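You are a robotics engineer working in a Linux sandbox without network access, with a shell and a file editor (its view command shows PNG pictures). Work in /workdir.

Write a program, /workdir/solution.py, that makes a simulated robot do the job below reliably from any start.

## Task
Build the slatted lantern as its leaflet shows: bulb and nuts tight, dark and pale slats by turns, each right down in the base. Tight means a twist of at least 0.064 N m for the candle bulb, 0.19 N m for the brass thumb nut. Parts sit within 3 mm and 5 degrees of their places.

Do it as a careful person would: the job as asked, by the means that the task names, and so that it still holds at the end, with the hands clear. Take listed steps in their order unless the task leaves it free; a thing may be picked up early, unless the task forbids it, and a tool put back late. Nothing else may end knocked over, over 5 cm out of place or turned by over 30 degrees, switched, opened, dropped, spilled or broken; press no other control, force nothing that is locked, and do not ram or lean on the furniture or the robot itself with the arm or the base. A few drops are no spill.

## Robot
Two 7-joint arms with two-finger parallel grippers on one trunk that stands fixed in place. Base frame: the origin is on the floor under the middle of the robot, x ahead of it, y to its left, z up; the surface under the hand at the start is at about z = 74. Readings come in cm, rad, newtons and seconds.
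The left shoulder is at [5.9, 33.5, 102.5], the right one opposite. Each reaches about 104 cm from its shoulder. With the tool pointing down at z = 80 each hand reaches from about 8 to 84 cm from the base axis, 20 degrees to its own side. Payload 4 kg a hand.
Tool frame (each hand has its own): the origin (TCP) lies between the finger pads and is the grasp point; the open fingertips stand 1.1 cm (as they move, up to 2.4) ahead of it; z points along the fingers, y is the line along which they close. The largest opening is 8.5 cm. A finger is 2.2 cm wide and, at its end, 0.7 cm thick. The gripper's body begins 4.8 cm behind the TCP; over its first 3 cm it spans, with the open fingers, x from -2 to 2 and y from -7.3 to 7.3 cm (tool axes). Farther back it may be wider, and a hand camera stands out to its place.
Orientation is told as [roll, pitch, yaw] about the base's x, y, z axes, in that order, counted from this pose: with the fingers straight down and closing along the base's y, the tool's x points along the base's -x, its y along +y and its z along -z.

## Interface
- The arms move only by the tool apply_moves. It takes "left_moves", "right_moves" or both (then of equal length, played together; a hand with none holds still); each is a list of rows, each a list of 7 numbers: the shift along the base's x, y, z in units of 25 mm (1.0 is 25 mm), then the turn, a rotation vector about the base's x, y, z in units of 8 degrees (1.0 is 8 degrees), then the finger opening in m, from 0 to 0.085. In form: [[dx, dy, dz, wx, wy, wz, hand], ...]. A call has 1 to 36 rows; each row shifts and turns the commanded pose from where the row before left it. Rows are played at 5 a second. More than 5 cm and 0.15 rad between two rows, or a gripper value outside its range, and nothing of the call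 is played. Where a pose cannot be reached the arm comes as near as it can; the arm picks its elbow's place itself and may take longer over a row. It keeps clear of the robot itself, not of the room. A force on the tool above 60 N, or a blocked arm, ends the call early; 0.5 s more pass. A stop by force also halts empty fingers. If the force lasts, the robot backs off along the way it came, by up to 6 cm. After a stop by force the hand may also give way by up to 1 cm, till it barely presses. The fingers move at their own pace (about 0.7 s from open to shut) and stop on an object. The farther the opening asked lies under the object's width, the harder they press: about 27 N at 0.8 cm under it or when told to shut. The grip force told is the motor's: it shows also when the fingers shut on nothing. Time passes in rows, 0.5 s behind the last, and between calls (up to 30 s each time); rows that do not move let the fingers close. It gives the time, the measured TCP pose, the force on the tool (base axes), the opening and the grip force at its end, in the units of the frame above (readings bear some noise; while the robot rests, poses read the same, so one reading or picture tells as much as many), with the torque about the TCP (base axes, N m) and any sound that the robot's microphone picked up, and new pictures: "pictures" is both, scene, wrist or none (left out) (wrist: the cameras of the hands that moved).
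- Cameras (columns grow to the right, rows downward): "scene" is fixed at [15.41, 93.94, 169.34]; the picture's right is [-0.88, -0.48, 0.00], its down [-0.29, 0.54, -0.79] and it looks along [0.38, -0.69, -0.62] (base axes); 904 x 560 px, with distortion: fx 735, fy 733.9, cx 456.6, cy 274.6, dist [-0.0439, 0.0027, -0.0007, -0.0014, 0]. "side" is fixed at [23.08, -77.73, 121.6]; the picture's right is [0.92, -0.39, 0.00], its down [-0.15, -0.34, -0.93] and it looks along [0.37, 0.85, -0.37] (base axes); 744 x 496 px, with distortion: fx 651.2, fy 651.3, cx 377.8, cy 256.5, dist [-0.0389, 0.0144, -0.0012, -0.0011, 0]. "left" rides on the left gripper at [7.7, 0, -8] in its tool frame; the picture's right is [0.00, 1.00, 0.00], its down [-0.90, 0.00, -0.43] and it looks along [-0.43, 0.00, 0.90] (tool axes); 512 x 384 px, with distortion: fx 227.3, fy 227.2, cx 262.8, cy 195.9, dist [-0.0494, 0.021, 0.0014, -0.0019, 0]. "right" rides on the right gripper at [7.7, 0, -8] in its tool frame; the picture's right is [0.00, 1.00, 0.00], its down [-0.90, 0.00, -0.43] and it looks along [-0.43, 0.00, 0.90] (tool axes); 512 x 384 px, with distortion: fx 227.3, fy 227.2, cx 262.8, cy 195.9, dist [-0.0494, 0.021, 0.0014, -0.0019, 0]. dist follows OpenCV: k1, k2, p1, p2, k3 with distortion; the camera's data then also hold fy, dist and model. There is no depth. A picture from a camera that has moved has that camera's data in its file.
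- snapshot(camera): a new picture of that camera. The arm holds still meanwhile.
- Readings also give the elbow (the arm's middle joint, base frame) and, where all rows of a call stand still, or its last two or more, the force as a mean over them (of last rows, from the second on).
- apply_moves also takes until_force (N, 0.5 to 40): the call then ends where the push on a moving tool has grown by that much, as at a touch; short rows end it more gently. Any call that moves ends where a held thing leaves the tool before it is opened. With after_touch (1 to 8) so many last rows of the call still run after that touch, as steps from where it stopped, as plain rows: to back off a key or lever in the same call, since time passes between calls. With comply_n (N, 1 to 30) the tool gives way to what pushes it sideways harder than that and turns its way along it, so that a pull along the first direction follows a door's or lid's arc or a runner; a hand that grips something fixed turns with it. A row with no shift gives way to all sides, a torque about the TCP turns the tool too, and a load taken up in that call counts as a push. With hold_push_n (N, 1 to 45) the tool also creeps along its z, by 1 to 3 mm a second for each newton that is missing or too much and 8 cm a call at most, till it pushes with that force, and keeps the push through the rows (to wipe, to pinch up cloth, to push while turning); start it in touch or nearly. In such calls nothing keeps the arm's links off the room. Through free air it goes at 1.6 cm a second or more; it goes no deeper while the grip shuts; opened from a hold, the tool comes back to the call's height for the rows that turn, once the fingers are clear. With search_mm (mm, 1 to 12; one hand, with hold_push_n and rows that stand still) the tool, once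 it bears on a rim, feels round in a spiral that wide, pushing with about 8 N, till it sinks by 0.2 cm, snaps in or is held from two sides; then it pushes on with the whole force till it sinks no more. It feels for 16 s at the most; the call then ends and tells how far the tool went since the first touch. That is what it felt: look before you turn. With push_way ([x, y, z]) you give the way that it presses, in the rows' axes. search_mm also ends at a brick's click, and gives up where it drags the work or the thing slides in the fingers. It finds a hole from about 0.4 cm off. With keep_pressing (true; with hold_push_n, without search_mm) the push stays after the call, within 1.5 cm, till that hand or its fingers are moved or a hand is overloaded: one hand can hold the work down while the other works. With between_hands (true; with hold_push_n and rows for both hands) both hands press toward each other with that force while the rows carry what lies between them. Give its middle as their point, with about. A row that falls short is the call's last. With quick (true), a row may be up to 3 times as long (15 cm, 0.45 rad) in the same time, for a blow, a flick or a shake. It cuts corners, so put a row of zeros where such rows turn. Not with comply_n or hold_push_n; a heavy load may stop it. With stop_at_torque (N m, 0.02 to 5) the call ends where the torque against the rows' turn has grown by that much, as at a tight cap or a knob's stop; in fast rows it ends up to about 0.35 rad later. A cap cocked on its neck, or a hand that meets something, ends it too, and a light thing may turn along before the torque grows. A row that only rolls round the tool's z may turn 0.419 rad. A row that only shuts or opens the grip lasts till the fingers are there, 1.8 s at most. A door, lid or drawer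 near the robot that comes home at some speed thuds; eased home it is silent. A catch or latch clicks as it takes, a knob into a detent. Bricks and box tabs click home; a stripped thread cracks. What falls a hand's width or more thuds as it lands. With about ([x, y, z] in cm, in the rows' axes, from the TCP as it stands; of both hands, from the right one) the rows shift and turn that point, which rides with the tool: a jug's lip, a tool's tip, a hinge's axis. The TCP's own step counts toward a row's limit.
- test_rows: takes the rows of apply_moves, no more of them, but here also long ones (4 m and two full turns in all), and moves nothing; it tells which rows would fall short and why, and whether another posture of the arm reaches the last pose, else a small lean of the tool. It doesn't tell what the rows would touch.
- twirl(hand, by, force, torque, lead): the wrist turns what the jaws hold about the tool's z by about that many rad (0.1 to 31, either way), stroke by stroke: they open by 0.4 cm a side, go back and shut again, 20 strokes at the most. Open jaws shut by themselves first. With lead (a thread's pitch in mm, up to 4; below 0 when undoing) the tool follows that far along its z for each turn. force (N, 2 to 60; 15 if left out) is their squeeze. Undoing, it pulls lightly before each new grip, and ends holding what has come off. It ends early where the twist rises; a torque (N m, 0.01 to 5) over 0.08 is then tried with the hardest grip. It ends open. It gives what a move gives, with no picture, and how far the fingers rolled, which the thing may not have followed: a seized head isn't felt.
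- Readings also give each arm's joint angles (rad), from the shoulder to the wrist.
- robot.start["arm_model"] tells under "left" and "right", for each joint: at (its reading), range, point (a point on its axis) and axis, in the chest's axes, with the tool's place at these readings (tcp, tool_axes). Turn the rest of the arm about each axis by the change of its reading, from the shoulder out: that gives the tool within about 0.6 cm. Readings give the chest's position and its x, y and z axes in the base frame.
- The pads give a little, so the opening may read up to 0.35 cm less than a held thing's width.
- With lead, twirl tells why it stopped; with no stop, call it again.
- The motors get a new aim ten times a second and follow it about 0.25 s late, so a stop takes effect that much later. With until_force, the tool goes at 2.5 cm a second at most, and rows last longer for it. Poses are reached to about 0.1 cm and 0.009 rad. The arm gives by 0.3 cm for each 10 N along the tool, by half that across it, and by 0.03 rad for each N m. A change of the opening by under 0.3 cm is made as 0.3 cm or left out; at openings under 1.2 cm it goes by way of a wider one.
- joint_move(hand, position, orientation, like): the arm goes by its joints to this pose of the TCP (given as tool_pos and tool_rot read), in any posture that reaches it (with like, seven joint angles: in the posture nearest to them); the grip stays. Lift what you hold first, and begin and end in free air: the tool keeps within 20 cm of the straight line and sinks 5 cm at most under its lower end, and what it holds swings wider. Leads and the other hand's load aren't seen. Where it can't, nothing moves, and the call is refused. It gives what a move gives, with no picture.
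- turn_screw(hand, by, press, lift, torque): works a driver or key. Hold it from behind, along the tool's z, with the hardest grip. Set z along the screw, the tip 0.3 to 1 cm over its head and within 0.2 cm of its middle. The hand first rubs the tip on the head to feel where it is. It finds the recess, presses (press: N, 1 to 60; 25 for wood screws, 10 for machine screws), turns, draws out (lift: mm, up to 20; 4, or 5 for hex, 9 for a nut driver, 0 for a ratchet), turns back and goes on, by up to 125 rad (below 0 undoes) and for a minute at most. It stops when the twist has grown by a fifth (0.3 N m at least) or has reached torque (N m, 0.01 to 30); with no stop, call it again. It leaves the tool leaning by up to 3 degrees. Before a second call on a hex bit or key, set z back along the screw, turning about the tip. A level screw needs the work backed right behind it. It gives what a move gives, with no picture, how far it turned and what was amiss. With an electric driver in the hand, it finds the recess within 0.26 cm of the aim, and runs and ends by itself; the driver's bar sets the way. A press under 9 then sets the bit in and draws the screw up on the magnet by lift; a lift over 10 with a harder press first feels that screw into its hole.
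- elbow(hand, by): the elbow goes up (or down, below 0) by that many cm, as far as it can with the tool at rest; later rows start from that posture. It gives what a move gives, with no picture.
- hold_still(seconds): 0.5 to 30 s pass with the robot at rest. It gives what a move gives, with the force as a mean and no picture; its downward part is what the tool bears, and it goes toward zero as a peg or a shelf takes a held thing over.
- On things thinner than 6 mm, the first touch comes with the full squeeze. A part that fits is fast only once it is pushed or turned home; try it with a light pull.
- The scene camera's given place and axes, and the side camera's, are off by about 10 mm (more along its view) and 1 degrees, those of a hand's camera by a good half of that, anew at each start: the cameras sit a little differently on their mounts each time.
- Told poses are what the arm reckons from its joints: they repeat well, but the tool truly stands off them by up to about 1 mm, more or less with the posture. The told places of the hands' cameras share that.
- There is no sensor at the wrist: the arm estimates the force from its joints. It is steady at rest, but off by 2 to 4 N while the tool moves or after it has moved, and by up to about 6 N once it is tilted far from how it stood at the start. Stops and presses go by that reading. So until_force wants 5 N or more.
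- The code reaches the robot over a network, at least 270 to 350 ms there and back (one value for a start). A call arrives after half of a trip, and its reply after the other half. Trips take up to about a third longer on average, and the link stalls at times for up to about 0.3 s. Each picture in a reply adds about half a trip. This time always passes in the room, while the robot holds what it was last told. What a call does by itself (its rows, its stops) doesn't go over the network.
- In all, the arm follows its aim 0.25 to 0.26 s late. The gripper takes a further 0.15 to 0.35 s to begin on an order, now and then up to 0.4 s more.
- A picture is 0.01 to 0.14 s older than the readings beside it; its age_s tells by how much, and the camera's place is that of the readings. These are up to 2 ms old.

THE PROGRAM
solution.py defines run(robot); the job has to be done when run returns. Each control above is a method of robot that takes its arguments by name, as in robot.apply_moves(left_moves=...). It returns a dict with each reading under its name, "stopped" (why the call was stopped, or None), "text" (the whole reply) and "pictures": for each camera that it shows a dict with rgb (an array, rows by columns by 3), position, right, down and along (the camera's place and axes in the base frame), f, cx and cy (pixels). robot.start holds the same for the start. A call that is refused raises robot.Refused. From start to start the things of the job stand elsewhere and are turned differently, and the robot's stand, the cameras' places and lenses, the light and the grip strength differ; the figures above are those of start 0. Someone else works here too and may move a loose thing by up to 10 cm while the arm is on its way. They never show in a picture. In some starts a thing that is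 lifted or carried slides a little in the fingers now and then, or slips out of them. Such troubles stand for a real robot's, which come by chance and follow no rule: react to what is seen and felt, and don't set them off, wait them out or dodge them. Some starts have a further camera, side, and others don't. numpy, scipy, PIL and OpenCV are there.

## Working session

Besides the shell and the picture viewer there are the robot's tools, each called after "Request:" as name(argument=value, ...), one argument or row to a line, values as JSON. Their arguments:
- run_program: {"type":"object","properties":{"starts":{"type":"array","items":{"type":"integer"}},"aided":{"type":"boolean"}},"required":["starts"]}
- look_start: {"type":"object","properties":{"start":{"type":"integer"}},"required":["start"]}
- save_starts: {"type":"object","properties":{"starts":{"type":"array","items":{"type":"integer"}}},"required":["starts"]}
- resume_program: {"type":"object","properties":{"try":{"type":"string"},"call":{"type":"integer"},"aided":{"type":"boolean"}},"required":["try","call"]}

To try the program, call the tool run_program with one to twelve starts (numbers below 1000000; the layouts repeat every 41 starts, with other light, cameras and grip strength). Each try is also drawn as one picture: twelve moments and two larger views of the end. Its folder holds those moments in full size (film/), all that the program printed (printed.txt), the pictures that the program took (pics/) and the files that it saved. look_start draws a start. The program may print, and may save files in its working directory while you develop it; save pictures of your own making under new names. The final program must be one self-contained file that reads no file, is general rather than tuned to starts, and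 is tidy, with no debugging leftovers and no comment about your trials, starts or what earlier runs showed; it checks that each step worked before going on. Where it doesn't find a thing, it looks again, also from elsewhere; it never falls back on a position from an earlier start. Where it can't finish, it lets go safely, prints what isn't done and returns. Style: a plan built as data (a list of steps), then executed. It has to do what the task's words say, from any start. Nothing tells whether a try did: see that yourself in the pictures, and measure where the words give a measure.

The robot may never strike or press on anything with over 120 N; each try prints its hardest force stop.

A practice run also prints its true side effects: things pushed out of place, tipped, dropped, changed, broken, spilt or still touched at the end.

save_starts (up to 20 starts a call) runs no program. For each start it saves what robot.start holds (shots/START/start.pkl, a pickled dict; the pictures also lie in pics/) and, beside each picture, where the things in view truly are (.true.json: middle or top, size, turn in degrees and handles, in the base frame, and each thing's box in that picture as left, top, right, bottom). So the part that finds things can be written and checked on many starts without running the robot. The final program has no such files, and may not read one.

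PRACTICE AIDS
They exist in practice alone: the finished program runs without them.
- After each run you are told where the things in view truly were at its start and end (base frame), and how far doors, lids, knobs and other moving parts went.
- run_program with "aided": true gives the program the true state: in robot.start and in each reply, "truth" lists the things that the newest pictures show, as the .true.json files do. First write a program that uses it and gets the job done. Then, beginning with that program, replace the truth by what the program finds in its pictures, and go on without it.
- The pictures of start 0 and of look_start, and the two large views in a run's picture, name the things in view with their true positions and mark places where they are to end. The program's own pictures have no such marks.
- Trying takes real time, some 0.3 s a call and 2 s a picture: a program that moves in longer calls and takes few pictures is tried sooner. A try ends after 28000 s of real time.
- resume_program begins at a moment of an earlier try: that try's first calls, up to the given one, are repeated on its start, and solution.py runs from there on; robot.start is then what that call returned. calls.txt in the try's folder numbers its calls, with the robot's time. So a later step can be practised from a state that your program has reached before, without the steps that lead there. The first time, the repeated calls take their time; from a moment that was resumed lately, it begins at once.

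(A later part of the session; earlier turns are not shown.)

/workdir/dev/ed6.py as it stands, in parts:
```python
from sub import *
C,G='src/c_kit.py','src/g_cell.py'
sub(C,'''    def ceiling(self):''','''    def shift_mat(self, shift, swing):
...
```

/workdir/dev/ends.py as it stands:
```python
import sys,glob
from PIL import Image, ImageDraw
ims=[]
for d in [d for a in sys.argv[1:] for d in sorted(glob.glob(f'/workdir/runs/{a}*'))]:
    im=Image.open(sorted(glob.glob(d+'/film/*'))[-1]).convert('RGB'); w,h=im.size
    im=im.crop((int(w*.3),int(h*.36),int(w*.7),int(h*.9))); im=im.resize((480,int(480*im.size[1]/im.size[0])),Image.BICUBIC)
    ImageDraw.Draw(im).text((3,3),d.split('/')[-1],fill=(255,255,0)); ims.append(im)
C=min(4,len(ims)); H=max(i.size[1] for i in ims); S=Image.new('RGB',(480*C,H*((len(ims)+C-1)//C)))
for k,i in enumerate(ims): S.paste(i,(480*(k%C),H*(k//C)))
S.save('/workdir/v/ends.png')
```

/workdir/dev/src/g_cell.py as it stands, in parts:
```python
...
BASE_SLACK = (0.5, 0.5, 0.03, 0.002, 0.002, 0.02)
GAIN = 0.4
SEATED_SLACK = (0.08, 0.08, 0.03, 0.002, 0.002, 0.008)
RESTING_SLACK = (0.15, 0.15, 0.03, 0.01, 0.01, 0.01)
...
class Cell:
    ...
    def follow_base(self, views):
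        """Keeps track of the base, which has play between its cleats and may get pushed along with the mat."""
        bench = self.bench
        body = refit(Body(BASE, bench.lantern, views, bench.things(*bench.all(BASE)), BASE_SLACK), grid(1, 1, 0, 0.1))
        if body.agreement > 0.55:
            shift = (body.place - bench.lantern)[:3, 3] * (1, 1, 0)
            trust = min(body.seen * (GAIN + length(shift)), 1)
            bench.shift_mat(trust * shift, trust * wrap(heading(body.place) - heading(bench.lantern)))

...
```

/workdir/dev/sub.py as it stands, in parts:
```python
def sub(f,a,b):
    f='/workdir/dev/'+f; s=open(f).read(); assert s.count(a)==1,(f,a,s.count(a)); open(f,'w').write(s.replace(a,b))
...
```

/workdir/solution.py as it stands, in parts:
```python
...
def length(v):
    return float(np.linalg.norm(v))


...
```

```bash
cd /workdir/dev; cat src/i_run.py; cat dbg.py; cat lg
```

```text
# ----------------------------------------------------------------------------------------------
# The plan, in the leaflet's order, and its execution
# ----------------------------------------------------------------------------------------------

ATTEMPTS = 8


@dataclass
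class Step:
    title: str
    action: callable
    seat: Seat = None


def find_parts(cell, _):
    if cell.bench is None:
        cell.survey()
    missing = [kind.name for kind, count in KIT.items() if len(cell.bench.all(kind)) < count]
    if missing and cell.surveys < 2:
        raise Trouble(f"not found: {', '.join(missing)}")


def clear_hands(cell, _):
    for arm in cell.arms:
        cell.park(arm)


def make_plan():
    corners = {"far left": (1, 1), "far right": (1, -1), "near left": (-1, 1), "near right": (-1, -1)}
    sides = {"far": QUARTERS[0], "left": QUARTERS[1], "right": QUARTERS[3], "near": QUARTERS[2]}
    collar = Seat(COLLAR, pose(), gate=4.0, home=0.35, search=4, lean=25 * DEG)
    bulb = Seat(BULB, pose(2.0 * Z), gate=1.6, home=0.35, search=4)
    shade = Seat(SHADE, pose(0.25 * Z), gate=10.2, home=0.35, search=4, guide=COLLAR)
    frame = Seat(FRAME, pose(FRAME_FOOT * Z), gate=2.4, home=0.35, search=4)
    sleeves = {name: Seat(SLEEVE, pose((*PITCH * np.array(way), 0)), gate=ROD_TIP + 0.5, home=0.7, search=4)
               for name, way in corners.items()}
    nuts = {name: Seat(NUT, pose((*PITCH * np.array(way), FRAME_TOP + NUT_TRAVEL)), gate=0.85, home=0.18, search=3)
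            for name, way in corners.items()}
    plan = [Step("find the parts", find_parts),
            Step("collar over the socket", mount, collar),
            Step("bulb into the socket", mount, bulb),
            Step("screw the bulb tight", screw_bulb, bulb),
            Step("shade into the collar", mount, shade)]
    plan += [Step(f"sleeve onto the {name} rod", mount, seat) for name, seat in sleeves.items()]
    plan += [Step("frame onto the rods", mount, frame)]
    for name, seat in nuts.items():
        plan += [Step(f"nut onto the {name} rod", mount, seat), Step(f"screw the {name} nut tight", screw_nut, seat)]
    plan += [Step(f"{kind.name} into the {name} side", mount,
                  Seat(kind, pose(axes=axes) @ pose((PITCH, y, -1.5), QUARTERS[1]), gate=16.1, guide=FRAME))
             for kind, y in ((DARK_SLAT, -1.9), (PALE_SLAT, 1.9)) for name, axes in sides.items()]
    return plan + [Step("hands clear", clear_hands)]


def recover(cell, seat):
    """Gets the hands into free air after a step went wrong, and takes stock anew."""
    for arm in cell.arms if cell.bench else ():
        if arm.held and arm.grips_something(arm.held.width):
            cell.lift(arm)
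        else:
            withdraw(cell, arm)
    if cell.carrier():
        cell.park(cell.other(cell.carrier()))
    else:
        cell.survey([Part(seat.kind, seat.goal(cell.bench))] if seat else ())


def carry_out(cell, step):
    """Tries a step a few times; tells whether it worked."""
    for attempt in range(ATTEMPTS):
        try:
            if attempt:
                recover(cell, step.seat)
            step.action(cell, step.seat)
            return True
        except Exception as trouble:        # whatever it was, the hands get clear and the step starts anew
            print(f"{step.title}: {trouble}")
    return False


def run(robot):
    cell, plan = Cell(robot), make_plan()
    for number, step in enumerate(plan):
        if not carry_out(cell, step):
            if cell.bench:
                carry_out(cell, Step("let go", put_away))
                carry_out(cell, plan[-1])
            print("Not done:", "; ".join(left.title for left in plan[number:]))
            return
    print("The lantern is built.")


# ---- development harness ----
import sys, time, pickle, traceback, io
np.set_printoptions(precision=2, suppress=True, linewidth=220)
RESUME = globals().get('RESUME')          # (folder, step number)
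STOP_AT = globals().get('STOP_AT', 99)
def desc(T):
    s, y = swing_and_yaw(T[:3, :3]); return f'{T[:3,3].round(2)} yaw {y/DEG:.0f} lean {length(s)/DEG:.0f}'
def pdesc(T):
    return f'{T[:3,3].round(2)} ax {(np.arcsin(np.clip(T[:2,2],-1,1))/DEG).round(1)} tilt {tilt(T)/DEG:.1f} hd {heading(T)/DEG:.1f}'
def extra(rep):
    return ' | '.join(l for l in rep['text'].split('\n') if l and not l.startswith(('left_', 'right_', 'time', 'chest', 'left joints', 'right joints', 'picture')))
class Proxy:
    def __init__(s, robot, n=0):
        s.r = robot; s.n = n; s.start = robot.start; s.Refused = robot.Refused; s.t = robot.start.get('time', 0); s.f = open('moves.txt', 'w', buffering=1); s.pics = 0; s.truth = None; s.truths = []
    def __getattr__(s, name):
        fn = getattr(s.r, name)
        def call(**kw):
            s.n += 1; rep = fn(**kw); s.t = rep.get('time', s.t)
            if rep.get('truth'): s.truth = rep['truth']
            if name == 'snapshot': s.truths = (s.truths + [rep.get('truth')])[-14:]
            if name == 'snapshot':
                s.pics += 1; print(s.n, 'snap', kw['camera'], s.pics, file=s.f); return rep
            sides = [x for x in ('left', 'right') if kw.get(x + '_moves') or kw.get('hand') == x] or ['left', 'right']
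            for x in sides:
                T = pose(rep[x + '_tool_pos'], Rotation.from_euler('xyz', rep[x + '_tool_rot']).as_matrix() @ DOWN)
                print(s.n, f't={s.t}', name, x[0], len(kw.get(x + '_moves') or ()), {k: v for k, v in kw.items() if 'moves' not in k} or '', desc(T), 'f', rep[x + '_contact_force'], 'tq', rep[x + '_torque'],
                      'op', rep[x + '_opening'], 'sq', rep[x + '_finger_force'], 'q', np.array(rep[x + '_joint angles']), extra(rep)[:260], file=s.f)
            if name == 'twirl': print('    twirl', s.n, extra(rep), [k for k in rep if not k.startswith(('left', 'right'))])
            if 'sound' in rep['text'] or 'thud' in rep['text'] or 'crack' in rep['text']: print('    SOUND', s.n, extra(rep)[:200])
            return rep
        return call
KINDS_ = {k.name: k for k in [*KIT, BASE, RACK, HOLDER, FINGERS]}
class Pk(pickle.Pickler):
    def persistent_id(s, o):
        return ('kind', o.name) if isinstance(o, Kind) else ('robot', 0) if isinstance(o, Proxy) else None
    def reducer_override(s, o):
        if type(o) in (Cell, Arm, Bench, Part, Hold, Solid):
            return dict, ([('__cls', type(o).__name__)],), None, None, iter([(k, v) for k, v in o.__dict__.items() if k != 'reply'])
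        return NotImplemented
def load_cell(f, robot):
    class U(pickle.Unpickler):
        def persistent_load(s, p): return KINDS_[p[1]] if p[0] == 'kind' else robot
    seen = {}
    def mk(o):
        if isinstance(o, dict) and '__cls' in o:
            if id(o) not in seen:
                c = globals()[o['__cls']]; x = seen[id(o)] = c.__new__(c)
                x.__dict__.update({k: mk(v) for k, v in o.items() if k != '__cls'})
            return seen[id(o)]
        return type(o)(mk(v) for v in o) if type(o) in (list, tuple) else o
    raw = U(open(f, 'rb')).load()
    out = mk(raw) if '__cls' in raw else {k: mk(v) for k, v in raw.items()}; b = (out['cell'] if isinstance(out, dict) else out).bench
    if b is not None and 'stands' not in b.__dict__: b.stands, b.surroundings = b.surroundings[2:], b.surroundings[:2]
    return out
def wrapf(name, post=None, pre=None, owner=None):
    old = getattr(owner, name) if owner else globals()[name]
    def new(*a, **k):
        st = pre(*a, **k) if pre else None
        t0 = time.process_time(); r = old(*a, **k)
        if post: post(r, st, time.process_time() - t0, *a, **k)
        return r
    setattr(owner, name, new) if owner else globals().__setitem__(name, new)
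SIGHTS = [0]
def pre_sight(cell, part, arms, *a, **k):
    SIGHTS[0] += 1
    Pk(open(f'sight_{cell.robot.n:03d}.pkl', 'wb')).dump(dict(cell=cell, part=part, arms=[x.side for x in arms], args=a, kw=k, pic=cell.robot.pics))
    return part.place.copy()
def post_sight(body, was, dt, cell, part, arms, *a, **k):
    d = part.place[:3, 3] - was[:3, 3]
    print(f'    sight {cell.robot.n} {"".join(x.side[0] for x in arms)} {part.kind.name}: {pdesc(part.place)} moved {d} {gap_between(was, part.place)[1]/DEG:.1f}deg merit {body.merit():.2f} agr {body.agreement:.2f} seen {body.seen:.2f} cpu {dt:.1f}',
          *[f'| {g.kind.name} off {(g.place[:3,3]-g.seat[:3,3])} {wrap(heading(g.place)-heading(g.seat))/DEG:.1f}' for g in cell.bench.fitted(FRAME, COLLAR) if g is not part and len(arms) > 1 and (g.kind is FRAME) == (part.kind in (NUT, *SLATS))])
wrapf('sight', post_sight, pre_sight, Cell)
def post_survey(r, st, dt, cell, *a):
    print(f'    survey cpu {dt:.0f} lantern {pdesc(cell.bench.lantern)}')
    for p in cell.bench.parts + cell.bench.fixtures[1:]:
        if (p.seat is None or p.kind is HOLDER) and (p.kind not in (SLEEVE, *SLATS) or cell.surveys > 1): print(f'      {p.kind.name} {pdesc(p.place)} {p.merit:.2f}')
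def pre_stock(bench, views, hints=()):
    P = CELL[0].robot; Pk(open(f'stock_{P.n:04d}.pkl', 'wb')).dump(dict(cell=CELL[0], hints=list(hints), pic=P.pics, places=[v.place for v in views], screens=[v.screens for v in views], truths=P.truths, dropped=DROPPED[:]))
CELL = [None]; DROPPED = []
wrapf('survey', post_survey, lambda cell, *a: CELL.__setitem__(0, cell), Cell)
wrapf('take_stock', None, pre_stock)
wrapf('pick', None, lambda cell, tr: print('    pick', cell.robot.n, tr.arm.side, desc(tr.pick), 'held', desc(inverse(tr.held.offset)), 'open', tr.opening, 'cost %.2f' % tr.cost))
wrapf('lower', lambda r, st, dt, arm, goal, force: print(f'    lower {arm.robot.n} short {arm.load()[2,3]-goal[2,3]:.2f} miss {(arm.load()[:2,3]-goal[:2,3])} f {arm.force} op {arm.opening} {"TOUCH" if arm.reply["stopped"] else ""}'))
wrapf('steer', lambda r, n, dt, arm, goal: print(f'    steer {arm.robot.n} x{arm.robot.n-n} miss {arm.load()[:3,3]-goal[:3,3]} ax {(arm.load()[:2,2]-goal[:2,2])/DEG} tool {desc(arm.tool)}'), lambda arm, goal: arm.robot.n)
wrapf('twist_borne', lambda r, n, dt, arm, *a: print(f'    is_tight {n}-{arm.robot.n} ->', r > NUT_TWIST, round(r, 2)), lambda arm, *a: arm.robot.n)
wrapf('best_handover', lambda r, st, dt, g, t, b, c: print('    meet', g.robot.n, g.side, len(c), r and f'{desc(r[0])} | take {desc(r[1])} | grip {desc(inverse(r[2].offset))} {r[2].width}', f'cpu {dt:.1f}'))
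wrapf('best_shove', lambda r, st, dt, *a: print('    shove', r and (r[0].side, r[1], desc(r[2][0]), (r[2][-1] - r[2][0])[:3, 3]), f'cpu {dt:.1f}'))
wrapf('best_stroke', lambda r, st, dt, *a: print('    stroke', r[0] and r[0].side, len(r[1]) - 1, r[1] and desc(r[1][0]), f'cpu {dt:.1f}'))
wrapf('watch', lambda r, st, dt, cell, worker, *a: print('    watch', cell.robot.n, desc(cell.other(worker).tool), f'cpu {dt:.1f}'), None, Cell)
wrapf('recover', None, lambda cell, seat: print('  RECOVER', cell.robot.n))
_carry_out = carry_out
def carry_out(cell, step):
    n = cell.number = getattr(cell, 'number', -1) + 1
    if n >= STOP_AT: raise SystemExit
    Pk(open(f'state_{n:02d}.pkl', 'wb')).dump(cell)
    print(f'STEP {n} call {cell.robot.n} t={cell.robot.t} real {time.time()-T0:.0f}: {step.title}')
    return _carry_out(cell, replace(step, action=traced(step.action)))
def traced(fn):
    def call(*a):
        try: return fn(*a)
        except Trouble: raise
        except Exception: traceback.print_exc(file=sys.stdout); raise
    return call
recover = traced(recover)
_run, _Cell, _make_plan = run, Cell, make_plan
def run(robot):
    global T0, Cell, make_plan
    T0 = time.time(); out = sys.stdout; sys.stdout = open('log.txt', 'w', buffering=1); p = Proxy(robot)
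    if RESUME:
        cell = load_cell(f'/workdir/runs/{RESUME[0]}/state_{RESUME[1]:02d}.pkl', p); cell.number = RESUME[1] - 1; p.n = RESUME[2]
        for a in cell.arms: a.reply = robot.start
        cell.__dict__.setdefault('dim_spots', [])
        Cell = lambda r: cell; make_plan = lambda: _make_plan()[RESUME[1]:]
    try: _run(p)
    except SystemExit: print('stopped early')
    except Exception: traceback.print_exc(file=sys.stdout)
    print(f'END call {p.n} t={p.t} real {time.time()-T0:.0f} pics {p.pics}')
    sys.stdout.close(); sys.stdout = out
    L = open('log.txt').read().split('\n')
    print('\n'.join(l[:160] for l in L if l and not l.startswith((' ', 'STEP')))[-1200:])
#!/bin/bash
# lg RUN FROMSTEP [TOSTEP]: compact log
sed -n "/^STEP $2 /,/^STEP ${3:-99} /p" /workdir/runs/$1/log.txt | grep -v "^      " | sed -E 's/ cpu [0-9.]+//; s/\| brass collar.*//; s/ agr [0-9.]+//; s/ tilt [0-9.]+//; s/corner |thumb |brass |candle |opal |top //; s/\[ +/[/g; s/ +\]/]/g; s/  +/ /g; s/ held .* open/ open/' | cut -c1-190
```

```bash
cd /workdir/dev; python - <<'E'
from sub import sub
sub('src/g_cell.py', "GAIN = 0.4\n", "")
sub('src/g_cell.py', "            trust = min(body.seen * (GAIN + length(shift)), 1)\n", "            trust = min(body.seen * (0.4 + length(shift)), 1)       # a small shift may be noise: go part of the way\n")
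E
awk 'length>120{print FILENAME": "FNR}' src/*.py; rm -rf src_031; cp -r src src_031; ./mk.sh dbg.py; python -m py_compile ../solution.py && echo ok; python -m pyflakes ../solution.py 2>/dev/null | head; export OMP_NUM_THREADS=1; python ends.py 029; nproc; df -h /workdir | tail -1
```

```text
ok
1
/dev/vda        252G  5.6G   76G   7% /
```

View /workdir/v/ends.png

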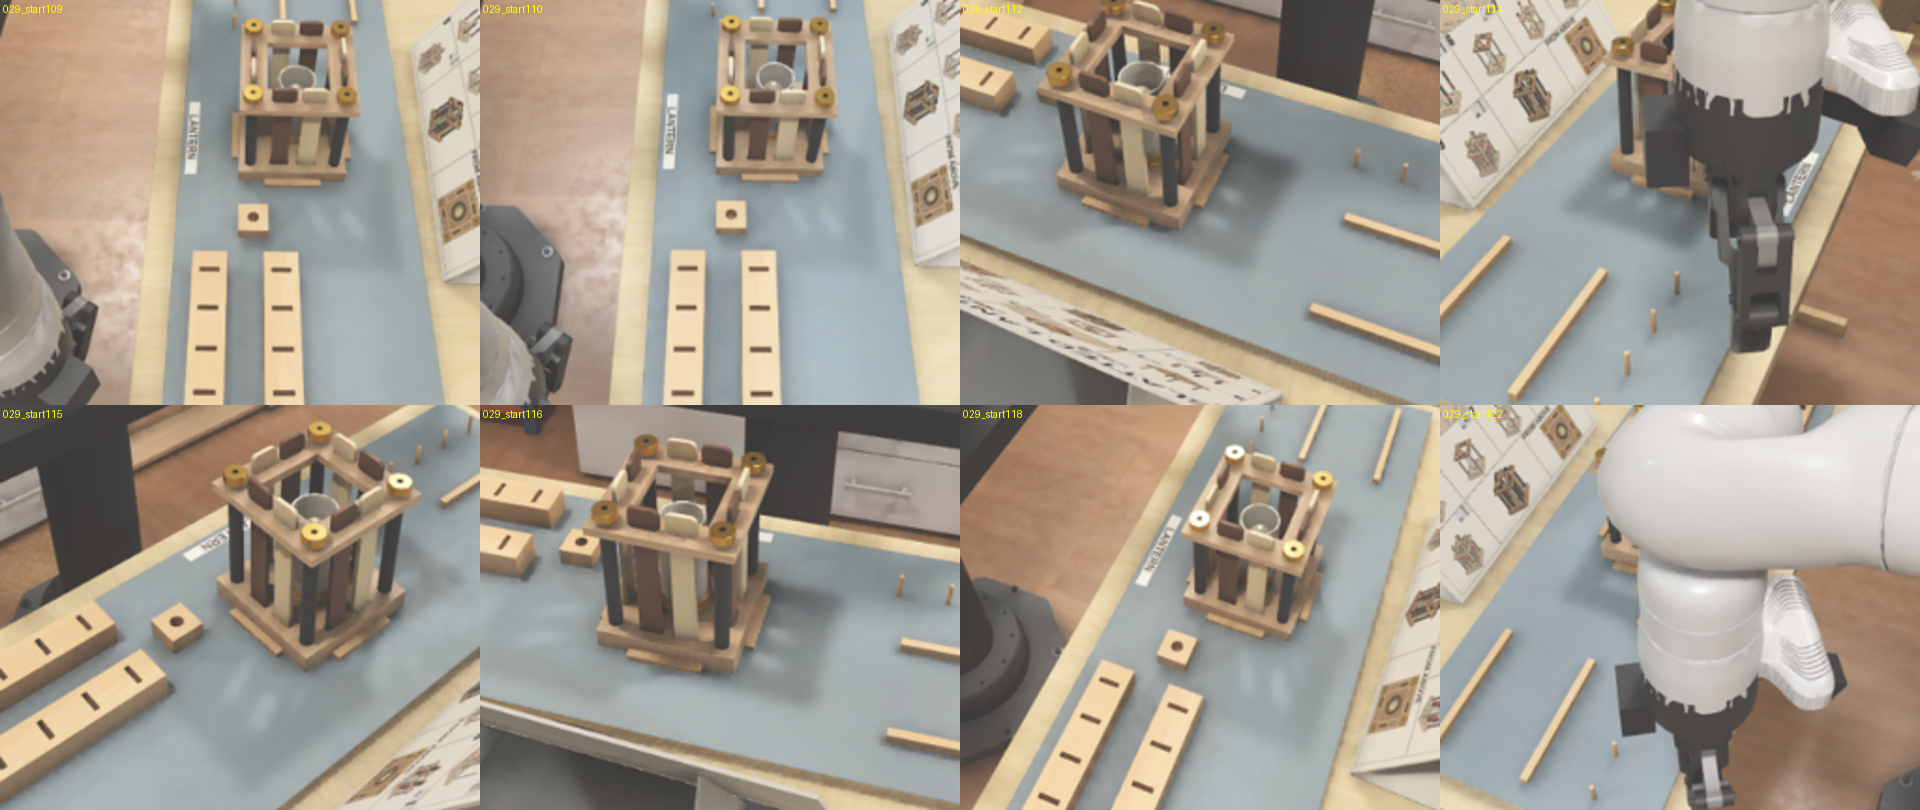

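Request:
run_program(
  starts=[163,123,127,128,132,133,134,135,136,117,119,120],
)

```text
start 163: the program ran to its end; ended at 2142 s after 779 calls; force stops 0; side effects: none; picture: runs/031_start163/film.png
truly, at the start (base frame, cm): brass collar middle [51.7, 32.1, 75.9], turned 173.0 degrees; opal shade middle [67.2, 20.1, 80.7], turned 145.0 degrees; top frame middle [72.5, 33.0, 76.9], turned -90.0 degrees; corner sleeve middle [58.5, 40.0, 81.7], turned -90.0 degrees; corner sleeve middle [58.5, 34.5, 81.7], turned -90.0 degrees; corner sleeve middle [58.5, 29.0, 81.7], turned -90.0 degrees; corner sleeve middle [58.5, 23.5, 81.7], turned -90.0 degrees; dark slat middle [56.0, -21.3, 84.4], turned 0.0 degrees; pale slat middle [65.0, -26.3, 84.4], turned 0.0 degrees; dark slat middle [56.0, -31.3, 84.4], turned 0.0 degrees; pale slat middle [56.0, -26.3, 84.4], turned 0.0 degrees; dark slat middle [65.0, -36.3, 84.4], turned 0.0 degrees; pale slat middle [65.0, -21.3, 84.4], turned 0.0 degrees; dark slat middle [65.0, -31.3, 84.4], turned 0.0 degrees; pale slat middle [56.0, -36.3, 84.4], turned 0.0 degrees; candle bulb middle [65.7, -14.3, 77.0], turned 71.0 degrees
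truly, at the end (base frame, cm): brass collar middle [67.0, 1.1, 78.3], turned 142.0 degrees; opal shade middle [67.1, 1.1, 83.4], turned 130.0 degrees; top frame middle [67.1, 1.1, 91.1], turned -91.0 degrees; corner sleeve middle [61.1, -4.6, 84.1], turned -110.0 degrees; corner sleeve middle [61.4, 7.0, 84.1], turned -102.0 degrees; corner sleeve middle [72.7, -4.8, 84.1], turned -126.0 degrees; corner sleeve middle [72.9, 6.7, 84.1], turned -96.0 degrees; dark slat middle [69.0, 6.8, 85.0], turned -1.0 degrees; pale slat middle [65.0, -26.1, 84.4], turned 0.0 degrees; dark slat middle [65.0, -4.7, 85.0], turned -1.0 degrees; pale slat middle [56.0, -26.1, 84.4], turned 0.0 degrees; dark slat middle [61.3, 3.0, 85.0], turned 89.0 degrees; pale slat middle [65.0, -21.5, 84.4], turned 0.0 degrees; dark slat middle [72.8, -1.0, 85.0], turned 89.0 degrees; pale slat middle [56.0, -36.1, 84.4], turned 0.0 degrees; candle bulb middle [67.0, 1.0, 83.0], turned 115.0 degrees
The bulb bears 0.10 N m.
The nut bears 0.28 N m.
The nut bears 0.23 N m.
The nut bears 0.38 N m.
The nut bears 0.35 N m.
dark slat into the far side: the dark slat is not where it was
pale slat into the far side: the right arm stopped: the arm fell short
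pale slat into the far side: the right arm stopped: the arm fell short
pale slat into the far side: the right arm stopped: the arm fell short
pale slat into the far side: the right arm stopped: the arm fell short
pale slat into the far side: the right arm stopped: the arm fell short
pale slat into the far side: the right arm stopped: the arm fell short
pale slat into the far side: the right arm stopped: the arm fell short
pale slat into the far side: the right arm stopped: the arm fell short
Not done: pale slat into the far side; pale slat into the left side; pale slat into the right side; pale slat into the near side; hands clear
END call 779 t=2141.7 real 6790 pics 212

start 123: the program ran to its end; ended at 2284 s after 814 calls; force stops 0; side effects: none; picture: runs/031_start123/film.png
truly, at the start (base frame, cm): brass collar middle [53.0, 28.4, 75.9], turned -81.0 degrees; opal shade middle [68.9, 20.5, 80.7], turned -166.0 degrees; top frame middle [72.5, 33.0, 76.9], turned -90.0 degrees; corner sleeve middle [58.5, 40.0, 81.7], turned -90.0 degrees; corner sleeve middle [58.5, 34.5, 81.7], turned -90.0 degrees; corner sleeve middle [58.5, 29.0, 81.7], turned -90.0 degrees; corner sleeve middle [58.5, 23.5, 81.7], turned -90.0 degrees; dark slat middle [56.0, -21.3, 84.4], turned 0.0 degrees; pale slat middle [65.0, -26.3, 84.4], turned 0.0 degrees; dark slat middle [56.0, -31.3, 84.4], turned 0.0 degrees; pale slat middle [56.0, -26.3, 84.4], turned 0.0 degrees; dark slat middle [65.0, -36.3, 84.4], turned 0.0 degrees; pale slat middle [65.0, -21.3, 84.4], turned 0.0 degrees; dark slat middle [65.0, -31.3, 84.4], turned 0.0 degrees; pale slat middle [56.0, -36.3, 84.4], turned 0.0 degrees; candle bulb middle [61.2, -17.3, 77.0], turned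 -4.0 degrees
truly, at the end (base frame, cm): brass collar middle [67.0, 1.1, 78.3], turned -102.0 degrees; opal shade middle [67.0, 1.1, 83.4], turned 178.0 degrees; top frame middle [67.0, 1.0, 91.1], turned -91.0 degrees; corner sleeve middle [61.2, -4.7, 84.1], turned -106.0 degrees; corner sleeve middle [61.4, 6.9, 84.1], turned -102.0 degrees; corner sleeve middle [72.7, -4.9, 84.1], turned -124.0 degrees; corner sleeve middle [73.0, 6.7, 84.1], turned -91.0 degrees; dark slat middle [69.0, 6.8, 85.0], turned -1.0 degrees; pale slat middle [65.3, 6.8, 85.0], turned -1.0 degrees; dark slat middle [65.0, -4.7, 85.0], turned -1.0 degrees; pale slat middle [68.8, -4.8, 85.0], turned -1.0 degrees; dark slat middle [61.3, 3.0, 85.0], turned 89.0 degrees; pale slat middle [72.9, 2.8, 85.0], turned 90.0 degrees; dark slat middle [72.8, -1.0, 85.0], turned 89.0 degrees; pale slat middle [61.2, -0.8, 85.0], turned 89.0 degrees; candle bulb middle [67.1, 1.0, 83.0], turned 29.0 degrees
bulb into the socket: the candle bulb is not where it was
The bulb bears 0.10 N m.
The nut bears 0.31 N m.
The nut bears 0.29 N m.
The nut bears 0.24 N m.
The nut bears 0.34 N m.
The lantern is built.
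END call 814 t=2283.7 real 7386 pics 253

start 127: the program ran to its end; ended at 2025 s after 749 calls; force stops 0; side effects: none; picture: runs/031_start127/film.png
truly, at the start (base frame, cm): brass collar middle [76.0, 17.0, 75.9], turned -90.0 degrees; opal shade middle [65.0, 20.7, 80.7], turned 115.0 degrees; top frame middle [72.5, 33.0, 76.9], turned -90.0 degrees; corner sleeve middle [58.5, 40.0, 81.7], turned -90.0 degrees; corner sleeve middle [58.5, 34.5, 81.7], turned -90.0 degrees; corner sleeve middle [58.5, 29.0, 81.7], turned -90.0 degrees; corner sleeve middle [58.5, 23.5, 81.7], turned -90.0 degrees; dark slat middle [56.0, -21.3, 84.4], turned 0.0 degrees; pale slat middle [65.0, -26.3, 84.4], turned 0.0 degrees; dark slat middle [56.0, -31.3, 84.4], turned 0.0 degrees; pale slat middle [56.0, -26.3, 84.4], turned 0.0 degrees; dark slat middle [65.0, -36.3, 84.4], turned 0.0 degrees; pale slat middle [65.0, -21.3, 84.4], turned 0.0 degrees; dark slat middle [65.0, -31.3, 84.4], turned 0.0 degrees; pale slat middle [56.0, -36.3, 84.4], turned 0.0 degrees; candle bulb middle [61.5, -13.5, 79.8], turned -90.0 degrees
truly, at the end (base frame, cm): brass collar middle [67.2, 1.0, 78.3], turned -105.0 degrees; opal shade middle [67.3, 0.9, 83.4], turned 99.0 degrees; top frame middle [67.2, 0.9, 91.1], turned -90.0 degrees; corner sleeve middle [61.3, -4.8, 84.1], turned -107.0 degrees; corner sleeve middle [61.3, 6.8, 84.1], turned -103.0 degrees; corner sleeve middle [72.9, -4.9, 84.1], turned -128.0 degrees; corner sleeve middle [72.9, 6.8, 84.1], turned -92.0 degrees; dark slat middle [69.1, 6.8, 85.0], turned 0.0 degrees; pale slat middle [69.0, -4.9, 85.0], turned 0.0 degrees; dark slat middle [65.2, -4.8, 85.0], turned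 0.0 degrees; pale slat middle [65.3, 6.8, 85.0], turned 0.0 degrees; dark slat middle [61.4, 2.9, 85.0], turned 90.0 degrees; pale slat middle [72.9, 2.8, 85.0], turned 90.0 degrees; dark slat middle [72.9, -0.9, 85.0], turned 90.0 degrees; pale slat middle [61.3, -0.9, 85.0], turned 90.0 degrees; candle bulb middle [67.1, 1.0, 83.0], turned -69.0 degrees
The bulb bears 0.10 N m.
The nut bears 0.42 N m.
The nut bears 0.39 N m.
The nut bears 0.24 N m.
The nut bears 0.28 N m.
dark slat into the far side: the dark slat is not where it was
The lantern is built.
END call 749 t=2024.9 real 6625 pics 223

start 128: the program ran to its end; ended at 2327 s after 918 calls; force stops 0; side effects: none; picture: runs/031_start128/film.png
truly, at the start (base frame, cm): brass collar middle [52.0, 36.1, 75.9], turned -2.0 degrees; opal shade middle [75.9, 22.9, 80.7], turned -61.0 degrees; top frame middle [72.5, 38.0, 76.9], turned -90.0 degrees; corner sleeve middle [58.5, 45.0, 81.7], turned -90.0 degrees; corner sleeve middle [58.5, 39.5, 81.7], turned -90.0 degrees; corner sleeve middle [58.5, 34.0, 81.7], turned -90.0 degrees; corner sleeve middle [58.5, 28.5, 81.7], turned -90.0 degrees; dark slat middle [56.0, -16.3, 84.4], turned 0.0 degrees; pale slat middle [65.0, -21.3, 84.4], turned 0.0 degrees; dark slat middle [56.0, -26.3, 84.4], turned 0.0 degrees; pale slat middle [56.0, -21.3, 84.4], turned 0.0 degrees; dark slat middle [65.0, -31.3, 84.4], turned 0.0 degrees; pale slat middle [65.0, -16.3, 84.4], turned 0.0 degrees; dark slat middle [65.0, -26.3, 84.4], turned 0.0 degrees; pale slat middle [56.0, -31.3, 84.4], turned 0.0 degrees; candle bulb middle [61.5, -8.5, 79.8], turned -90.0 degrees
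truly, at the end (base frame, cm): brass collar middle [67.1, 6.0, 78.3], turned -33.0 degrees; opal shade middle [67.1, 6.0, 83.4], turned -90.0 degrees; top frame middle [67.1, 6.1, 91.1], turned 180.0 degrees; corner sleeve middle [61.2, 0.2, 84.1], turned -134.0 degrees; corner sleeve middle [61.3, 11.8, 84.1], turned -103.0 degrees; corner sleeve middle [72.7, 0.1, 84.1], turned -121.0 degrees; corner sleeve middle [72.9, 11.8, 84.1], turned -110.0 degrees; dark slat middle [72.8, 4.1, 85.0], turned -90.0 degrees; pale slat middle [65.2, 11.8, 85.0], turned 0.0 degrees; dark slat middle [65.1, 0.2, 85.0], turned 0.0 degrees; pale slat middle [59.0, 22.0, 76.6], turned 0.0 degrees; dark slat middle [61.3, 7.9, 85.0], turned 90.0 degrees; pale slat middle [72.9, 7.9, 85.0], turned 90.0 degrees; dark slat middle [69.0, 11.8, 85.0], turned 0.0 degrees; pale slat middle [56.0, -31.2, 84.4], turned 0.0 degrees; candle bulb middle [67.0, 6.0, 83.0], turned -57.0 degrees
The bulb bears 0.10 N m.
The nut bears 0.24 N m.
The nut bears 0.31 N m.
The nut bears 0.27 N m.
The nut bears 0.39 N m.
pale slat into the right side: the pale slat does not go into its place
pale slat into the right side: the right hand did not get hold of the pale slat
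pale slat into the right side: the right hand did not get hold of the pale slat
pale slat into the right side: the right hand did not get hold of the pale slat
pale slat into the right side: the right hand did not get hold of the pale slat
pale slat into the right side: the right hand did not get hold of the pale slat
pale slat into the right side: the right hand did not get hold of the pale slat
pale slat into the right side: the right hand did not get hold of the pale slat
Not done: pale slat into the right side; pale slat into the near side; hands clear
END call 918 t=2327.2 real 7943 pics 279

start 132: the simulator could not run this start; take another

start 133: the simulator could not run this start; take another

start 134: the simulator could not run this start; take another

start 135: the program ran to its end; ended at 2121 s after 773 calls; force stops 0; side effects: none; picture: runs/031_start135/film.png
truly, at the start (base frame, cm): brass collar middle [70.2, 22.8, 75.9], turned -145.0 degrees; opal shade middle [62.5, 21.0, 80.7], turned -90.0 degrees; top frame middle [72.5, 38.0, 76.9], turned -90.0 degrees; corner sleeve middle [58.5, 45.0, 81.7], turned -90.0 degrees; corner sleeve middle [58.5, 39.5, 81.7], turned -90.0 degrees; corner sleeve middle [58.5, 34.0, 81.7], turned -90.0 degrees; corner sleeve middle [58.5, 28.5, 81.7], turned -90.0 degrees; dark slat middle [56.0, -16.3, 84.4], turned 0.0 degrees; pale slat middle [65.0, -21.3, 84.4], turned 0.0 degrees; dark slat middle [56.0, -26.3, 84.4], turned 0.0 degrees; pale slat middle [56.0, -21.3, 84.4], turned 0.0 degrees; dark slat middle [65.0, -31.3, 84.4], turned 0.0 degrees; pale slat middle [65.0, -16.3, 84.4], turned 0.0 degrees; dark slat middle [65.0, -26.3, 84.4],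 turned 0.0 degrees; pale slat middle [56.0, -31.3, 84.4], turned 0.0 degrees; candle bulb middle [61.5, -8.5, 79.8], turned -90.0 degrees
truly, at the end (base frame, cm): brass collar middle [67.0, 5.9, 78.3], turned -27.0 degrees; opal shade middle [67.0, 6.0, 83.4], turned -135.0 degrees; top frame middle [67.0, 6.0, 91.1], turned 179.0 degrees; corner sleeve middle [61.0, 0.3, 84.1], turned -135.0 degrees; corner sleeve middle [61.3, 11.9, 84.1], turned -100.0 degrees; corner sleeve middle [72.7, 0.0, 84.1], turned -121.0 degrees; corner sleeve middle [72.9, 11.7, 84.1], turned -107.0 degrees; dark slat middle [72.8, 4.0, 85.0], turned -91.0 degrees; pale slat middle [65.2, 11.8, 85.0], turned -1.0 degrees; dark slat middle [65.0, 0.2, 85.0], turned -1.0 degrees; pale slat middle [68.8, 0.2, 85.0], turned -1.0 degrees; dark slat middle [61.2, 8.0, 85.0], turned 89.0 degrees; pale slat middle [72.8, 7.8, 85.0], turned 88.0 degrees; dark slat middle [69.0, 11.8, 85.0], turned -1.0 degrees; pale slat middle [61.2, 4.2, 85.0], turned 89.0 degrees; candle bulb middle [67.0, 6.0, 83.0], turned -58.0 degrees
The bulb bears 0.10 N m.
The nut bears 0.32 N m.
The nut bears 0.24 N m.
The nut bears 0.24 N m.
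The nut bears 0.33 N m.
dark slat into the right side: the dark slat is not where it was
pale slat into the left side: the pale slat is not where it was
The lantern is built.
END call 773 t=2120.8 real 6704 pics 233

start 136: the program ran to its end; ended at 2100 s after 778 calls; force stops 0; side effects: none; picture: runs/031_start136/film.png
truly, at the start (base frame, cm): brass collar middle [71.7, 30.1, 75.9], turned -98.0 degrees; opal shade middle [53.4, 43.2, 80.7], turned 168.0 degrees; top frame middle [72.5, 43.0, 76.9], turned -90.0 degrees; corner sleeve middle [58.5, 50.0, 81.7], turned -90.0 degrees; corner sleeve middle [58.5, 44.5, 81.7], turned -90.0 degrees; corner sleeve middle [58.5, 39.0, 81.7], turned -90.0 degrees; corner sleeve middle [58.5, 33.5, 81.7], turned -90.0 degrees; dark slat middle [56.0, -11.3, 84.4], turned 0.0 degrees; pale slat middle [65.0, -16.3, 84.4], turned 0.0 degrees; dark slat middle [56.0, -21.3, 84.4], turned 0.0 degrees; pale slat middle [56.0, -16.3, 84.4], turned 0.0 degrees; dark slat middle [65.0, -26.3, 84.4], turned 0.0 degrees; pale slat middle [65.0, -11.3, 84.4], turned 0.0 degrees; dark slat middle [65.0, -21.3, 84.4], turned 0.0 degrees; pale slat middle [56.0, -26.3, 84.4], turned 0.0 degrees; candle bulb middle [61.5, -3.5, 79.8], turned -90.0 degrees
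truly, at the end (base frame, cm): brass collar middle [67.0, 11.0, 78.3], turned 64.0 degrees; opal shade middle [66.9, 11.1, 83.4], turned 167.0 degrees; top frame middle [66.9, 11.1, 91.1], turned 179.0 degrees; corner sleeve middle [61.2, 16.9, 84.1], turned -123.0 degrees; corner sleeve middle [61.0, 5.3, 84.1], turned -119.0 degrees; corner sleeve middle [72.6, 5.2, 84.1], turned -98.0 degrees; corner sleeve middle [72.9, 16.9, 84.1], turned -93.0 degrees; dark slat middle [72.7, 9.1, 85.0], turned -91.0 degrees; pale slat middle [68.7, 5.3, 85.0], turned -1.0 degrees; dark slat middle [64.9, 5.3, 85.0], turned 0.0 degrees; pale slat middle [65.1, 16.9, 85.0], turned -1.0 degrees; dark slat middle [61.2, 13.0, 85.0], turned 89.0 degrees; pale slat middle [72.8, 12.9, 85.0], turned 89.0 degrees; dark slat middle [68.9, 16.8, 85.0], turned -1.0 degrees; pale slat middle [61.1, 9.2, 85.0], turned 89.0 degrees; candle bulb middle [67.0, 11.1, 83.0], turned -60.0 degrees
collar over the socket: the brass collar is not where it was
The bulb bears 0.10 N m.
The nut bears 0.29 N m.
The nut bears 0.28 N m.
The nut bears 0.25 N m.
The nut bears 0.25 N m.
pale slat into the near side: the pale slat is not where it was
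The lantern is built.
END call 778 t=2099.8 real 6760 pics 238

start 117: the simulator could not run this start; take another

start 119: the simulator could not run this start; take another

start 120: the simulator could not run this start; take another
```

```bash
cd /workdir/dev; ls ../runs | tail -15; ./lg 031_start163 21 | head -80
```

```text
029_start118
029_start122
030_start122
031_start117
031_start119
031_start120
031_start123
031_start127
031_start128
031_start132
031_start133
031_start134
031_start135
031_start136
031_start163
STEP 21 call 700 t=1960.0 real 6402: dark slat into the near side
 pick 700 right [64.41 -35.56 94.25] yaw -0 lean 25 open 2.3 cost 1.68
 sight 702 r dark slat: [65.04 -36.47 75.59] ax [0. 2.7] hd -0.9 moved [0.01 -0.09 0.] 0.3deg merit 0.81 seen 0.82
 sight 711 r dark slat: [61.25 2.77 95.23] ax [0.3 1.4] hd -91.9 moved [-0.02 -0.45 -0.07] 1.8deg merit 0.74 seen 0.99
 watch 712 [51.63 5.56 99.04] yaw -15 lean 35
 sight 715 lr dark slat: [61.21 3.02 92.42] ax [0.3 0.4] hd -92.5 moved [-0. 0.27 0.08] 1.3deg merit 0.75 seen 1.60 | frame off [0.06 0.01 0.01] -0.2
 steer 717 x2 miss [-0.05 0.01 0.07] ax [0.43 -0.01] tool [61.41 2.62 110.93] yaw 89 lean 25
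 lower 719 short 0.03 miss [-0.04 -0.02] f [-3.6 -4.3 6.9] op 0.48 
 sight 721 lr dark slat: [61.18 3.06 76.26] ax [0.5 0.5] hd -90.5 moved [-0.01 -0.07 0.06] 0.7deg merit 0.57 seen 0.90 | frame off [0.04 0. 0.] -0.3
 sight 725 lr dark slat: [61.28 3.01 76.23] ax [0.3 0.4] hd -91.6 moved [0.05 -0.14 0.06] 0.6deg merit 0.63 seen 1.03 | frame off [0.06 0. 0.01] -0.3
STEP 22 call 725 t=2023.4 real 6568: pale slat into the far side
 pick 725 right [63.63 -20.63 93.47] yaw 2 lean 67 open 2.3 cost 2.29
 sight 728 r pale slat: [65. -21.4 75.6] ax [0.1 2.6] hd 0.0 moved [0.01 0.03 -0.] 0.2deg merit 0.75 seen 0.50
pale slat into the far side: the right arm stopped: the arm fell short
 RECOVER 734
pale slat into the far side: the right arm stopped: the arm fell short
 RECOVER 738
pale slat into the far side: the right arm stopped: the arm fell short
 RECOVER 742
pale slat into the far side: the right arm stopped: the arm fell short
 RECOVER 746
pale slat into the far side: the right arm stopped: the arm fell short
 RECOVER 750
pale slat into the far side: the right arm stopped: the arm fell short
 RECOVER 754
pale slat into the far side: the right arm stopped: the arm fell short
 RECOVER 758
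pale slat into the far side: the right arm stopped: the arm fell short
STEP 23 call 762 t=2092.1 real 6690: let go
 sight 764 r pale slat: [65.08 -21.4 95.35] ax [-1.4 -0.1] hd 0.7 moved [0.25 0.15 -0.07] 0.9deg merit 0.72 seen 0.79
 watch 766 [65.21 -11.33 92.56] yaw -90 lean 35
 sight 769 lr pale slat: [64.84 -21.2 79.55] ax [0.1 -0.4] hd 0.5 moved [-0.44 0.01 -0.05] 1.2deg merit 0.81 seen 1.04 | frame off [0.01 -0. 0.01] -0.0
 steer 771 x2 miss [0. 0. -0.07] ax [-0.3 -0.05] tool [63.22 -21.54 97.56] yaw 0 lean 69
 lower 772 short -0.20 miss [-0.01 -0.03] f [5.7 -3.4 1.8] op 0.48 
 sight 774 lr pale slat: [64.62 -21.37 75.45] ax [0.2 -0.4] hd -1.5 moved [-0.42 -0.02 -0.05] 2.2deg merit 0.86 seen 0.84 | frame off [-0. 0. 0.] 0.0
STEP 24 call 776 t=2128.2 real 6778: hands clear
Not done: pale slat into the far side; pale slat into the left side; pale slat into the right side; pale slat into the near side; hands clear
END call 779 t=2141.7 real 6790 pics 212
```

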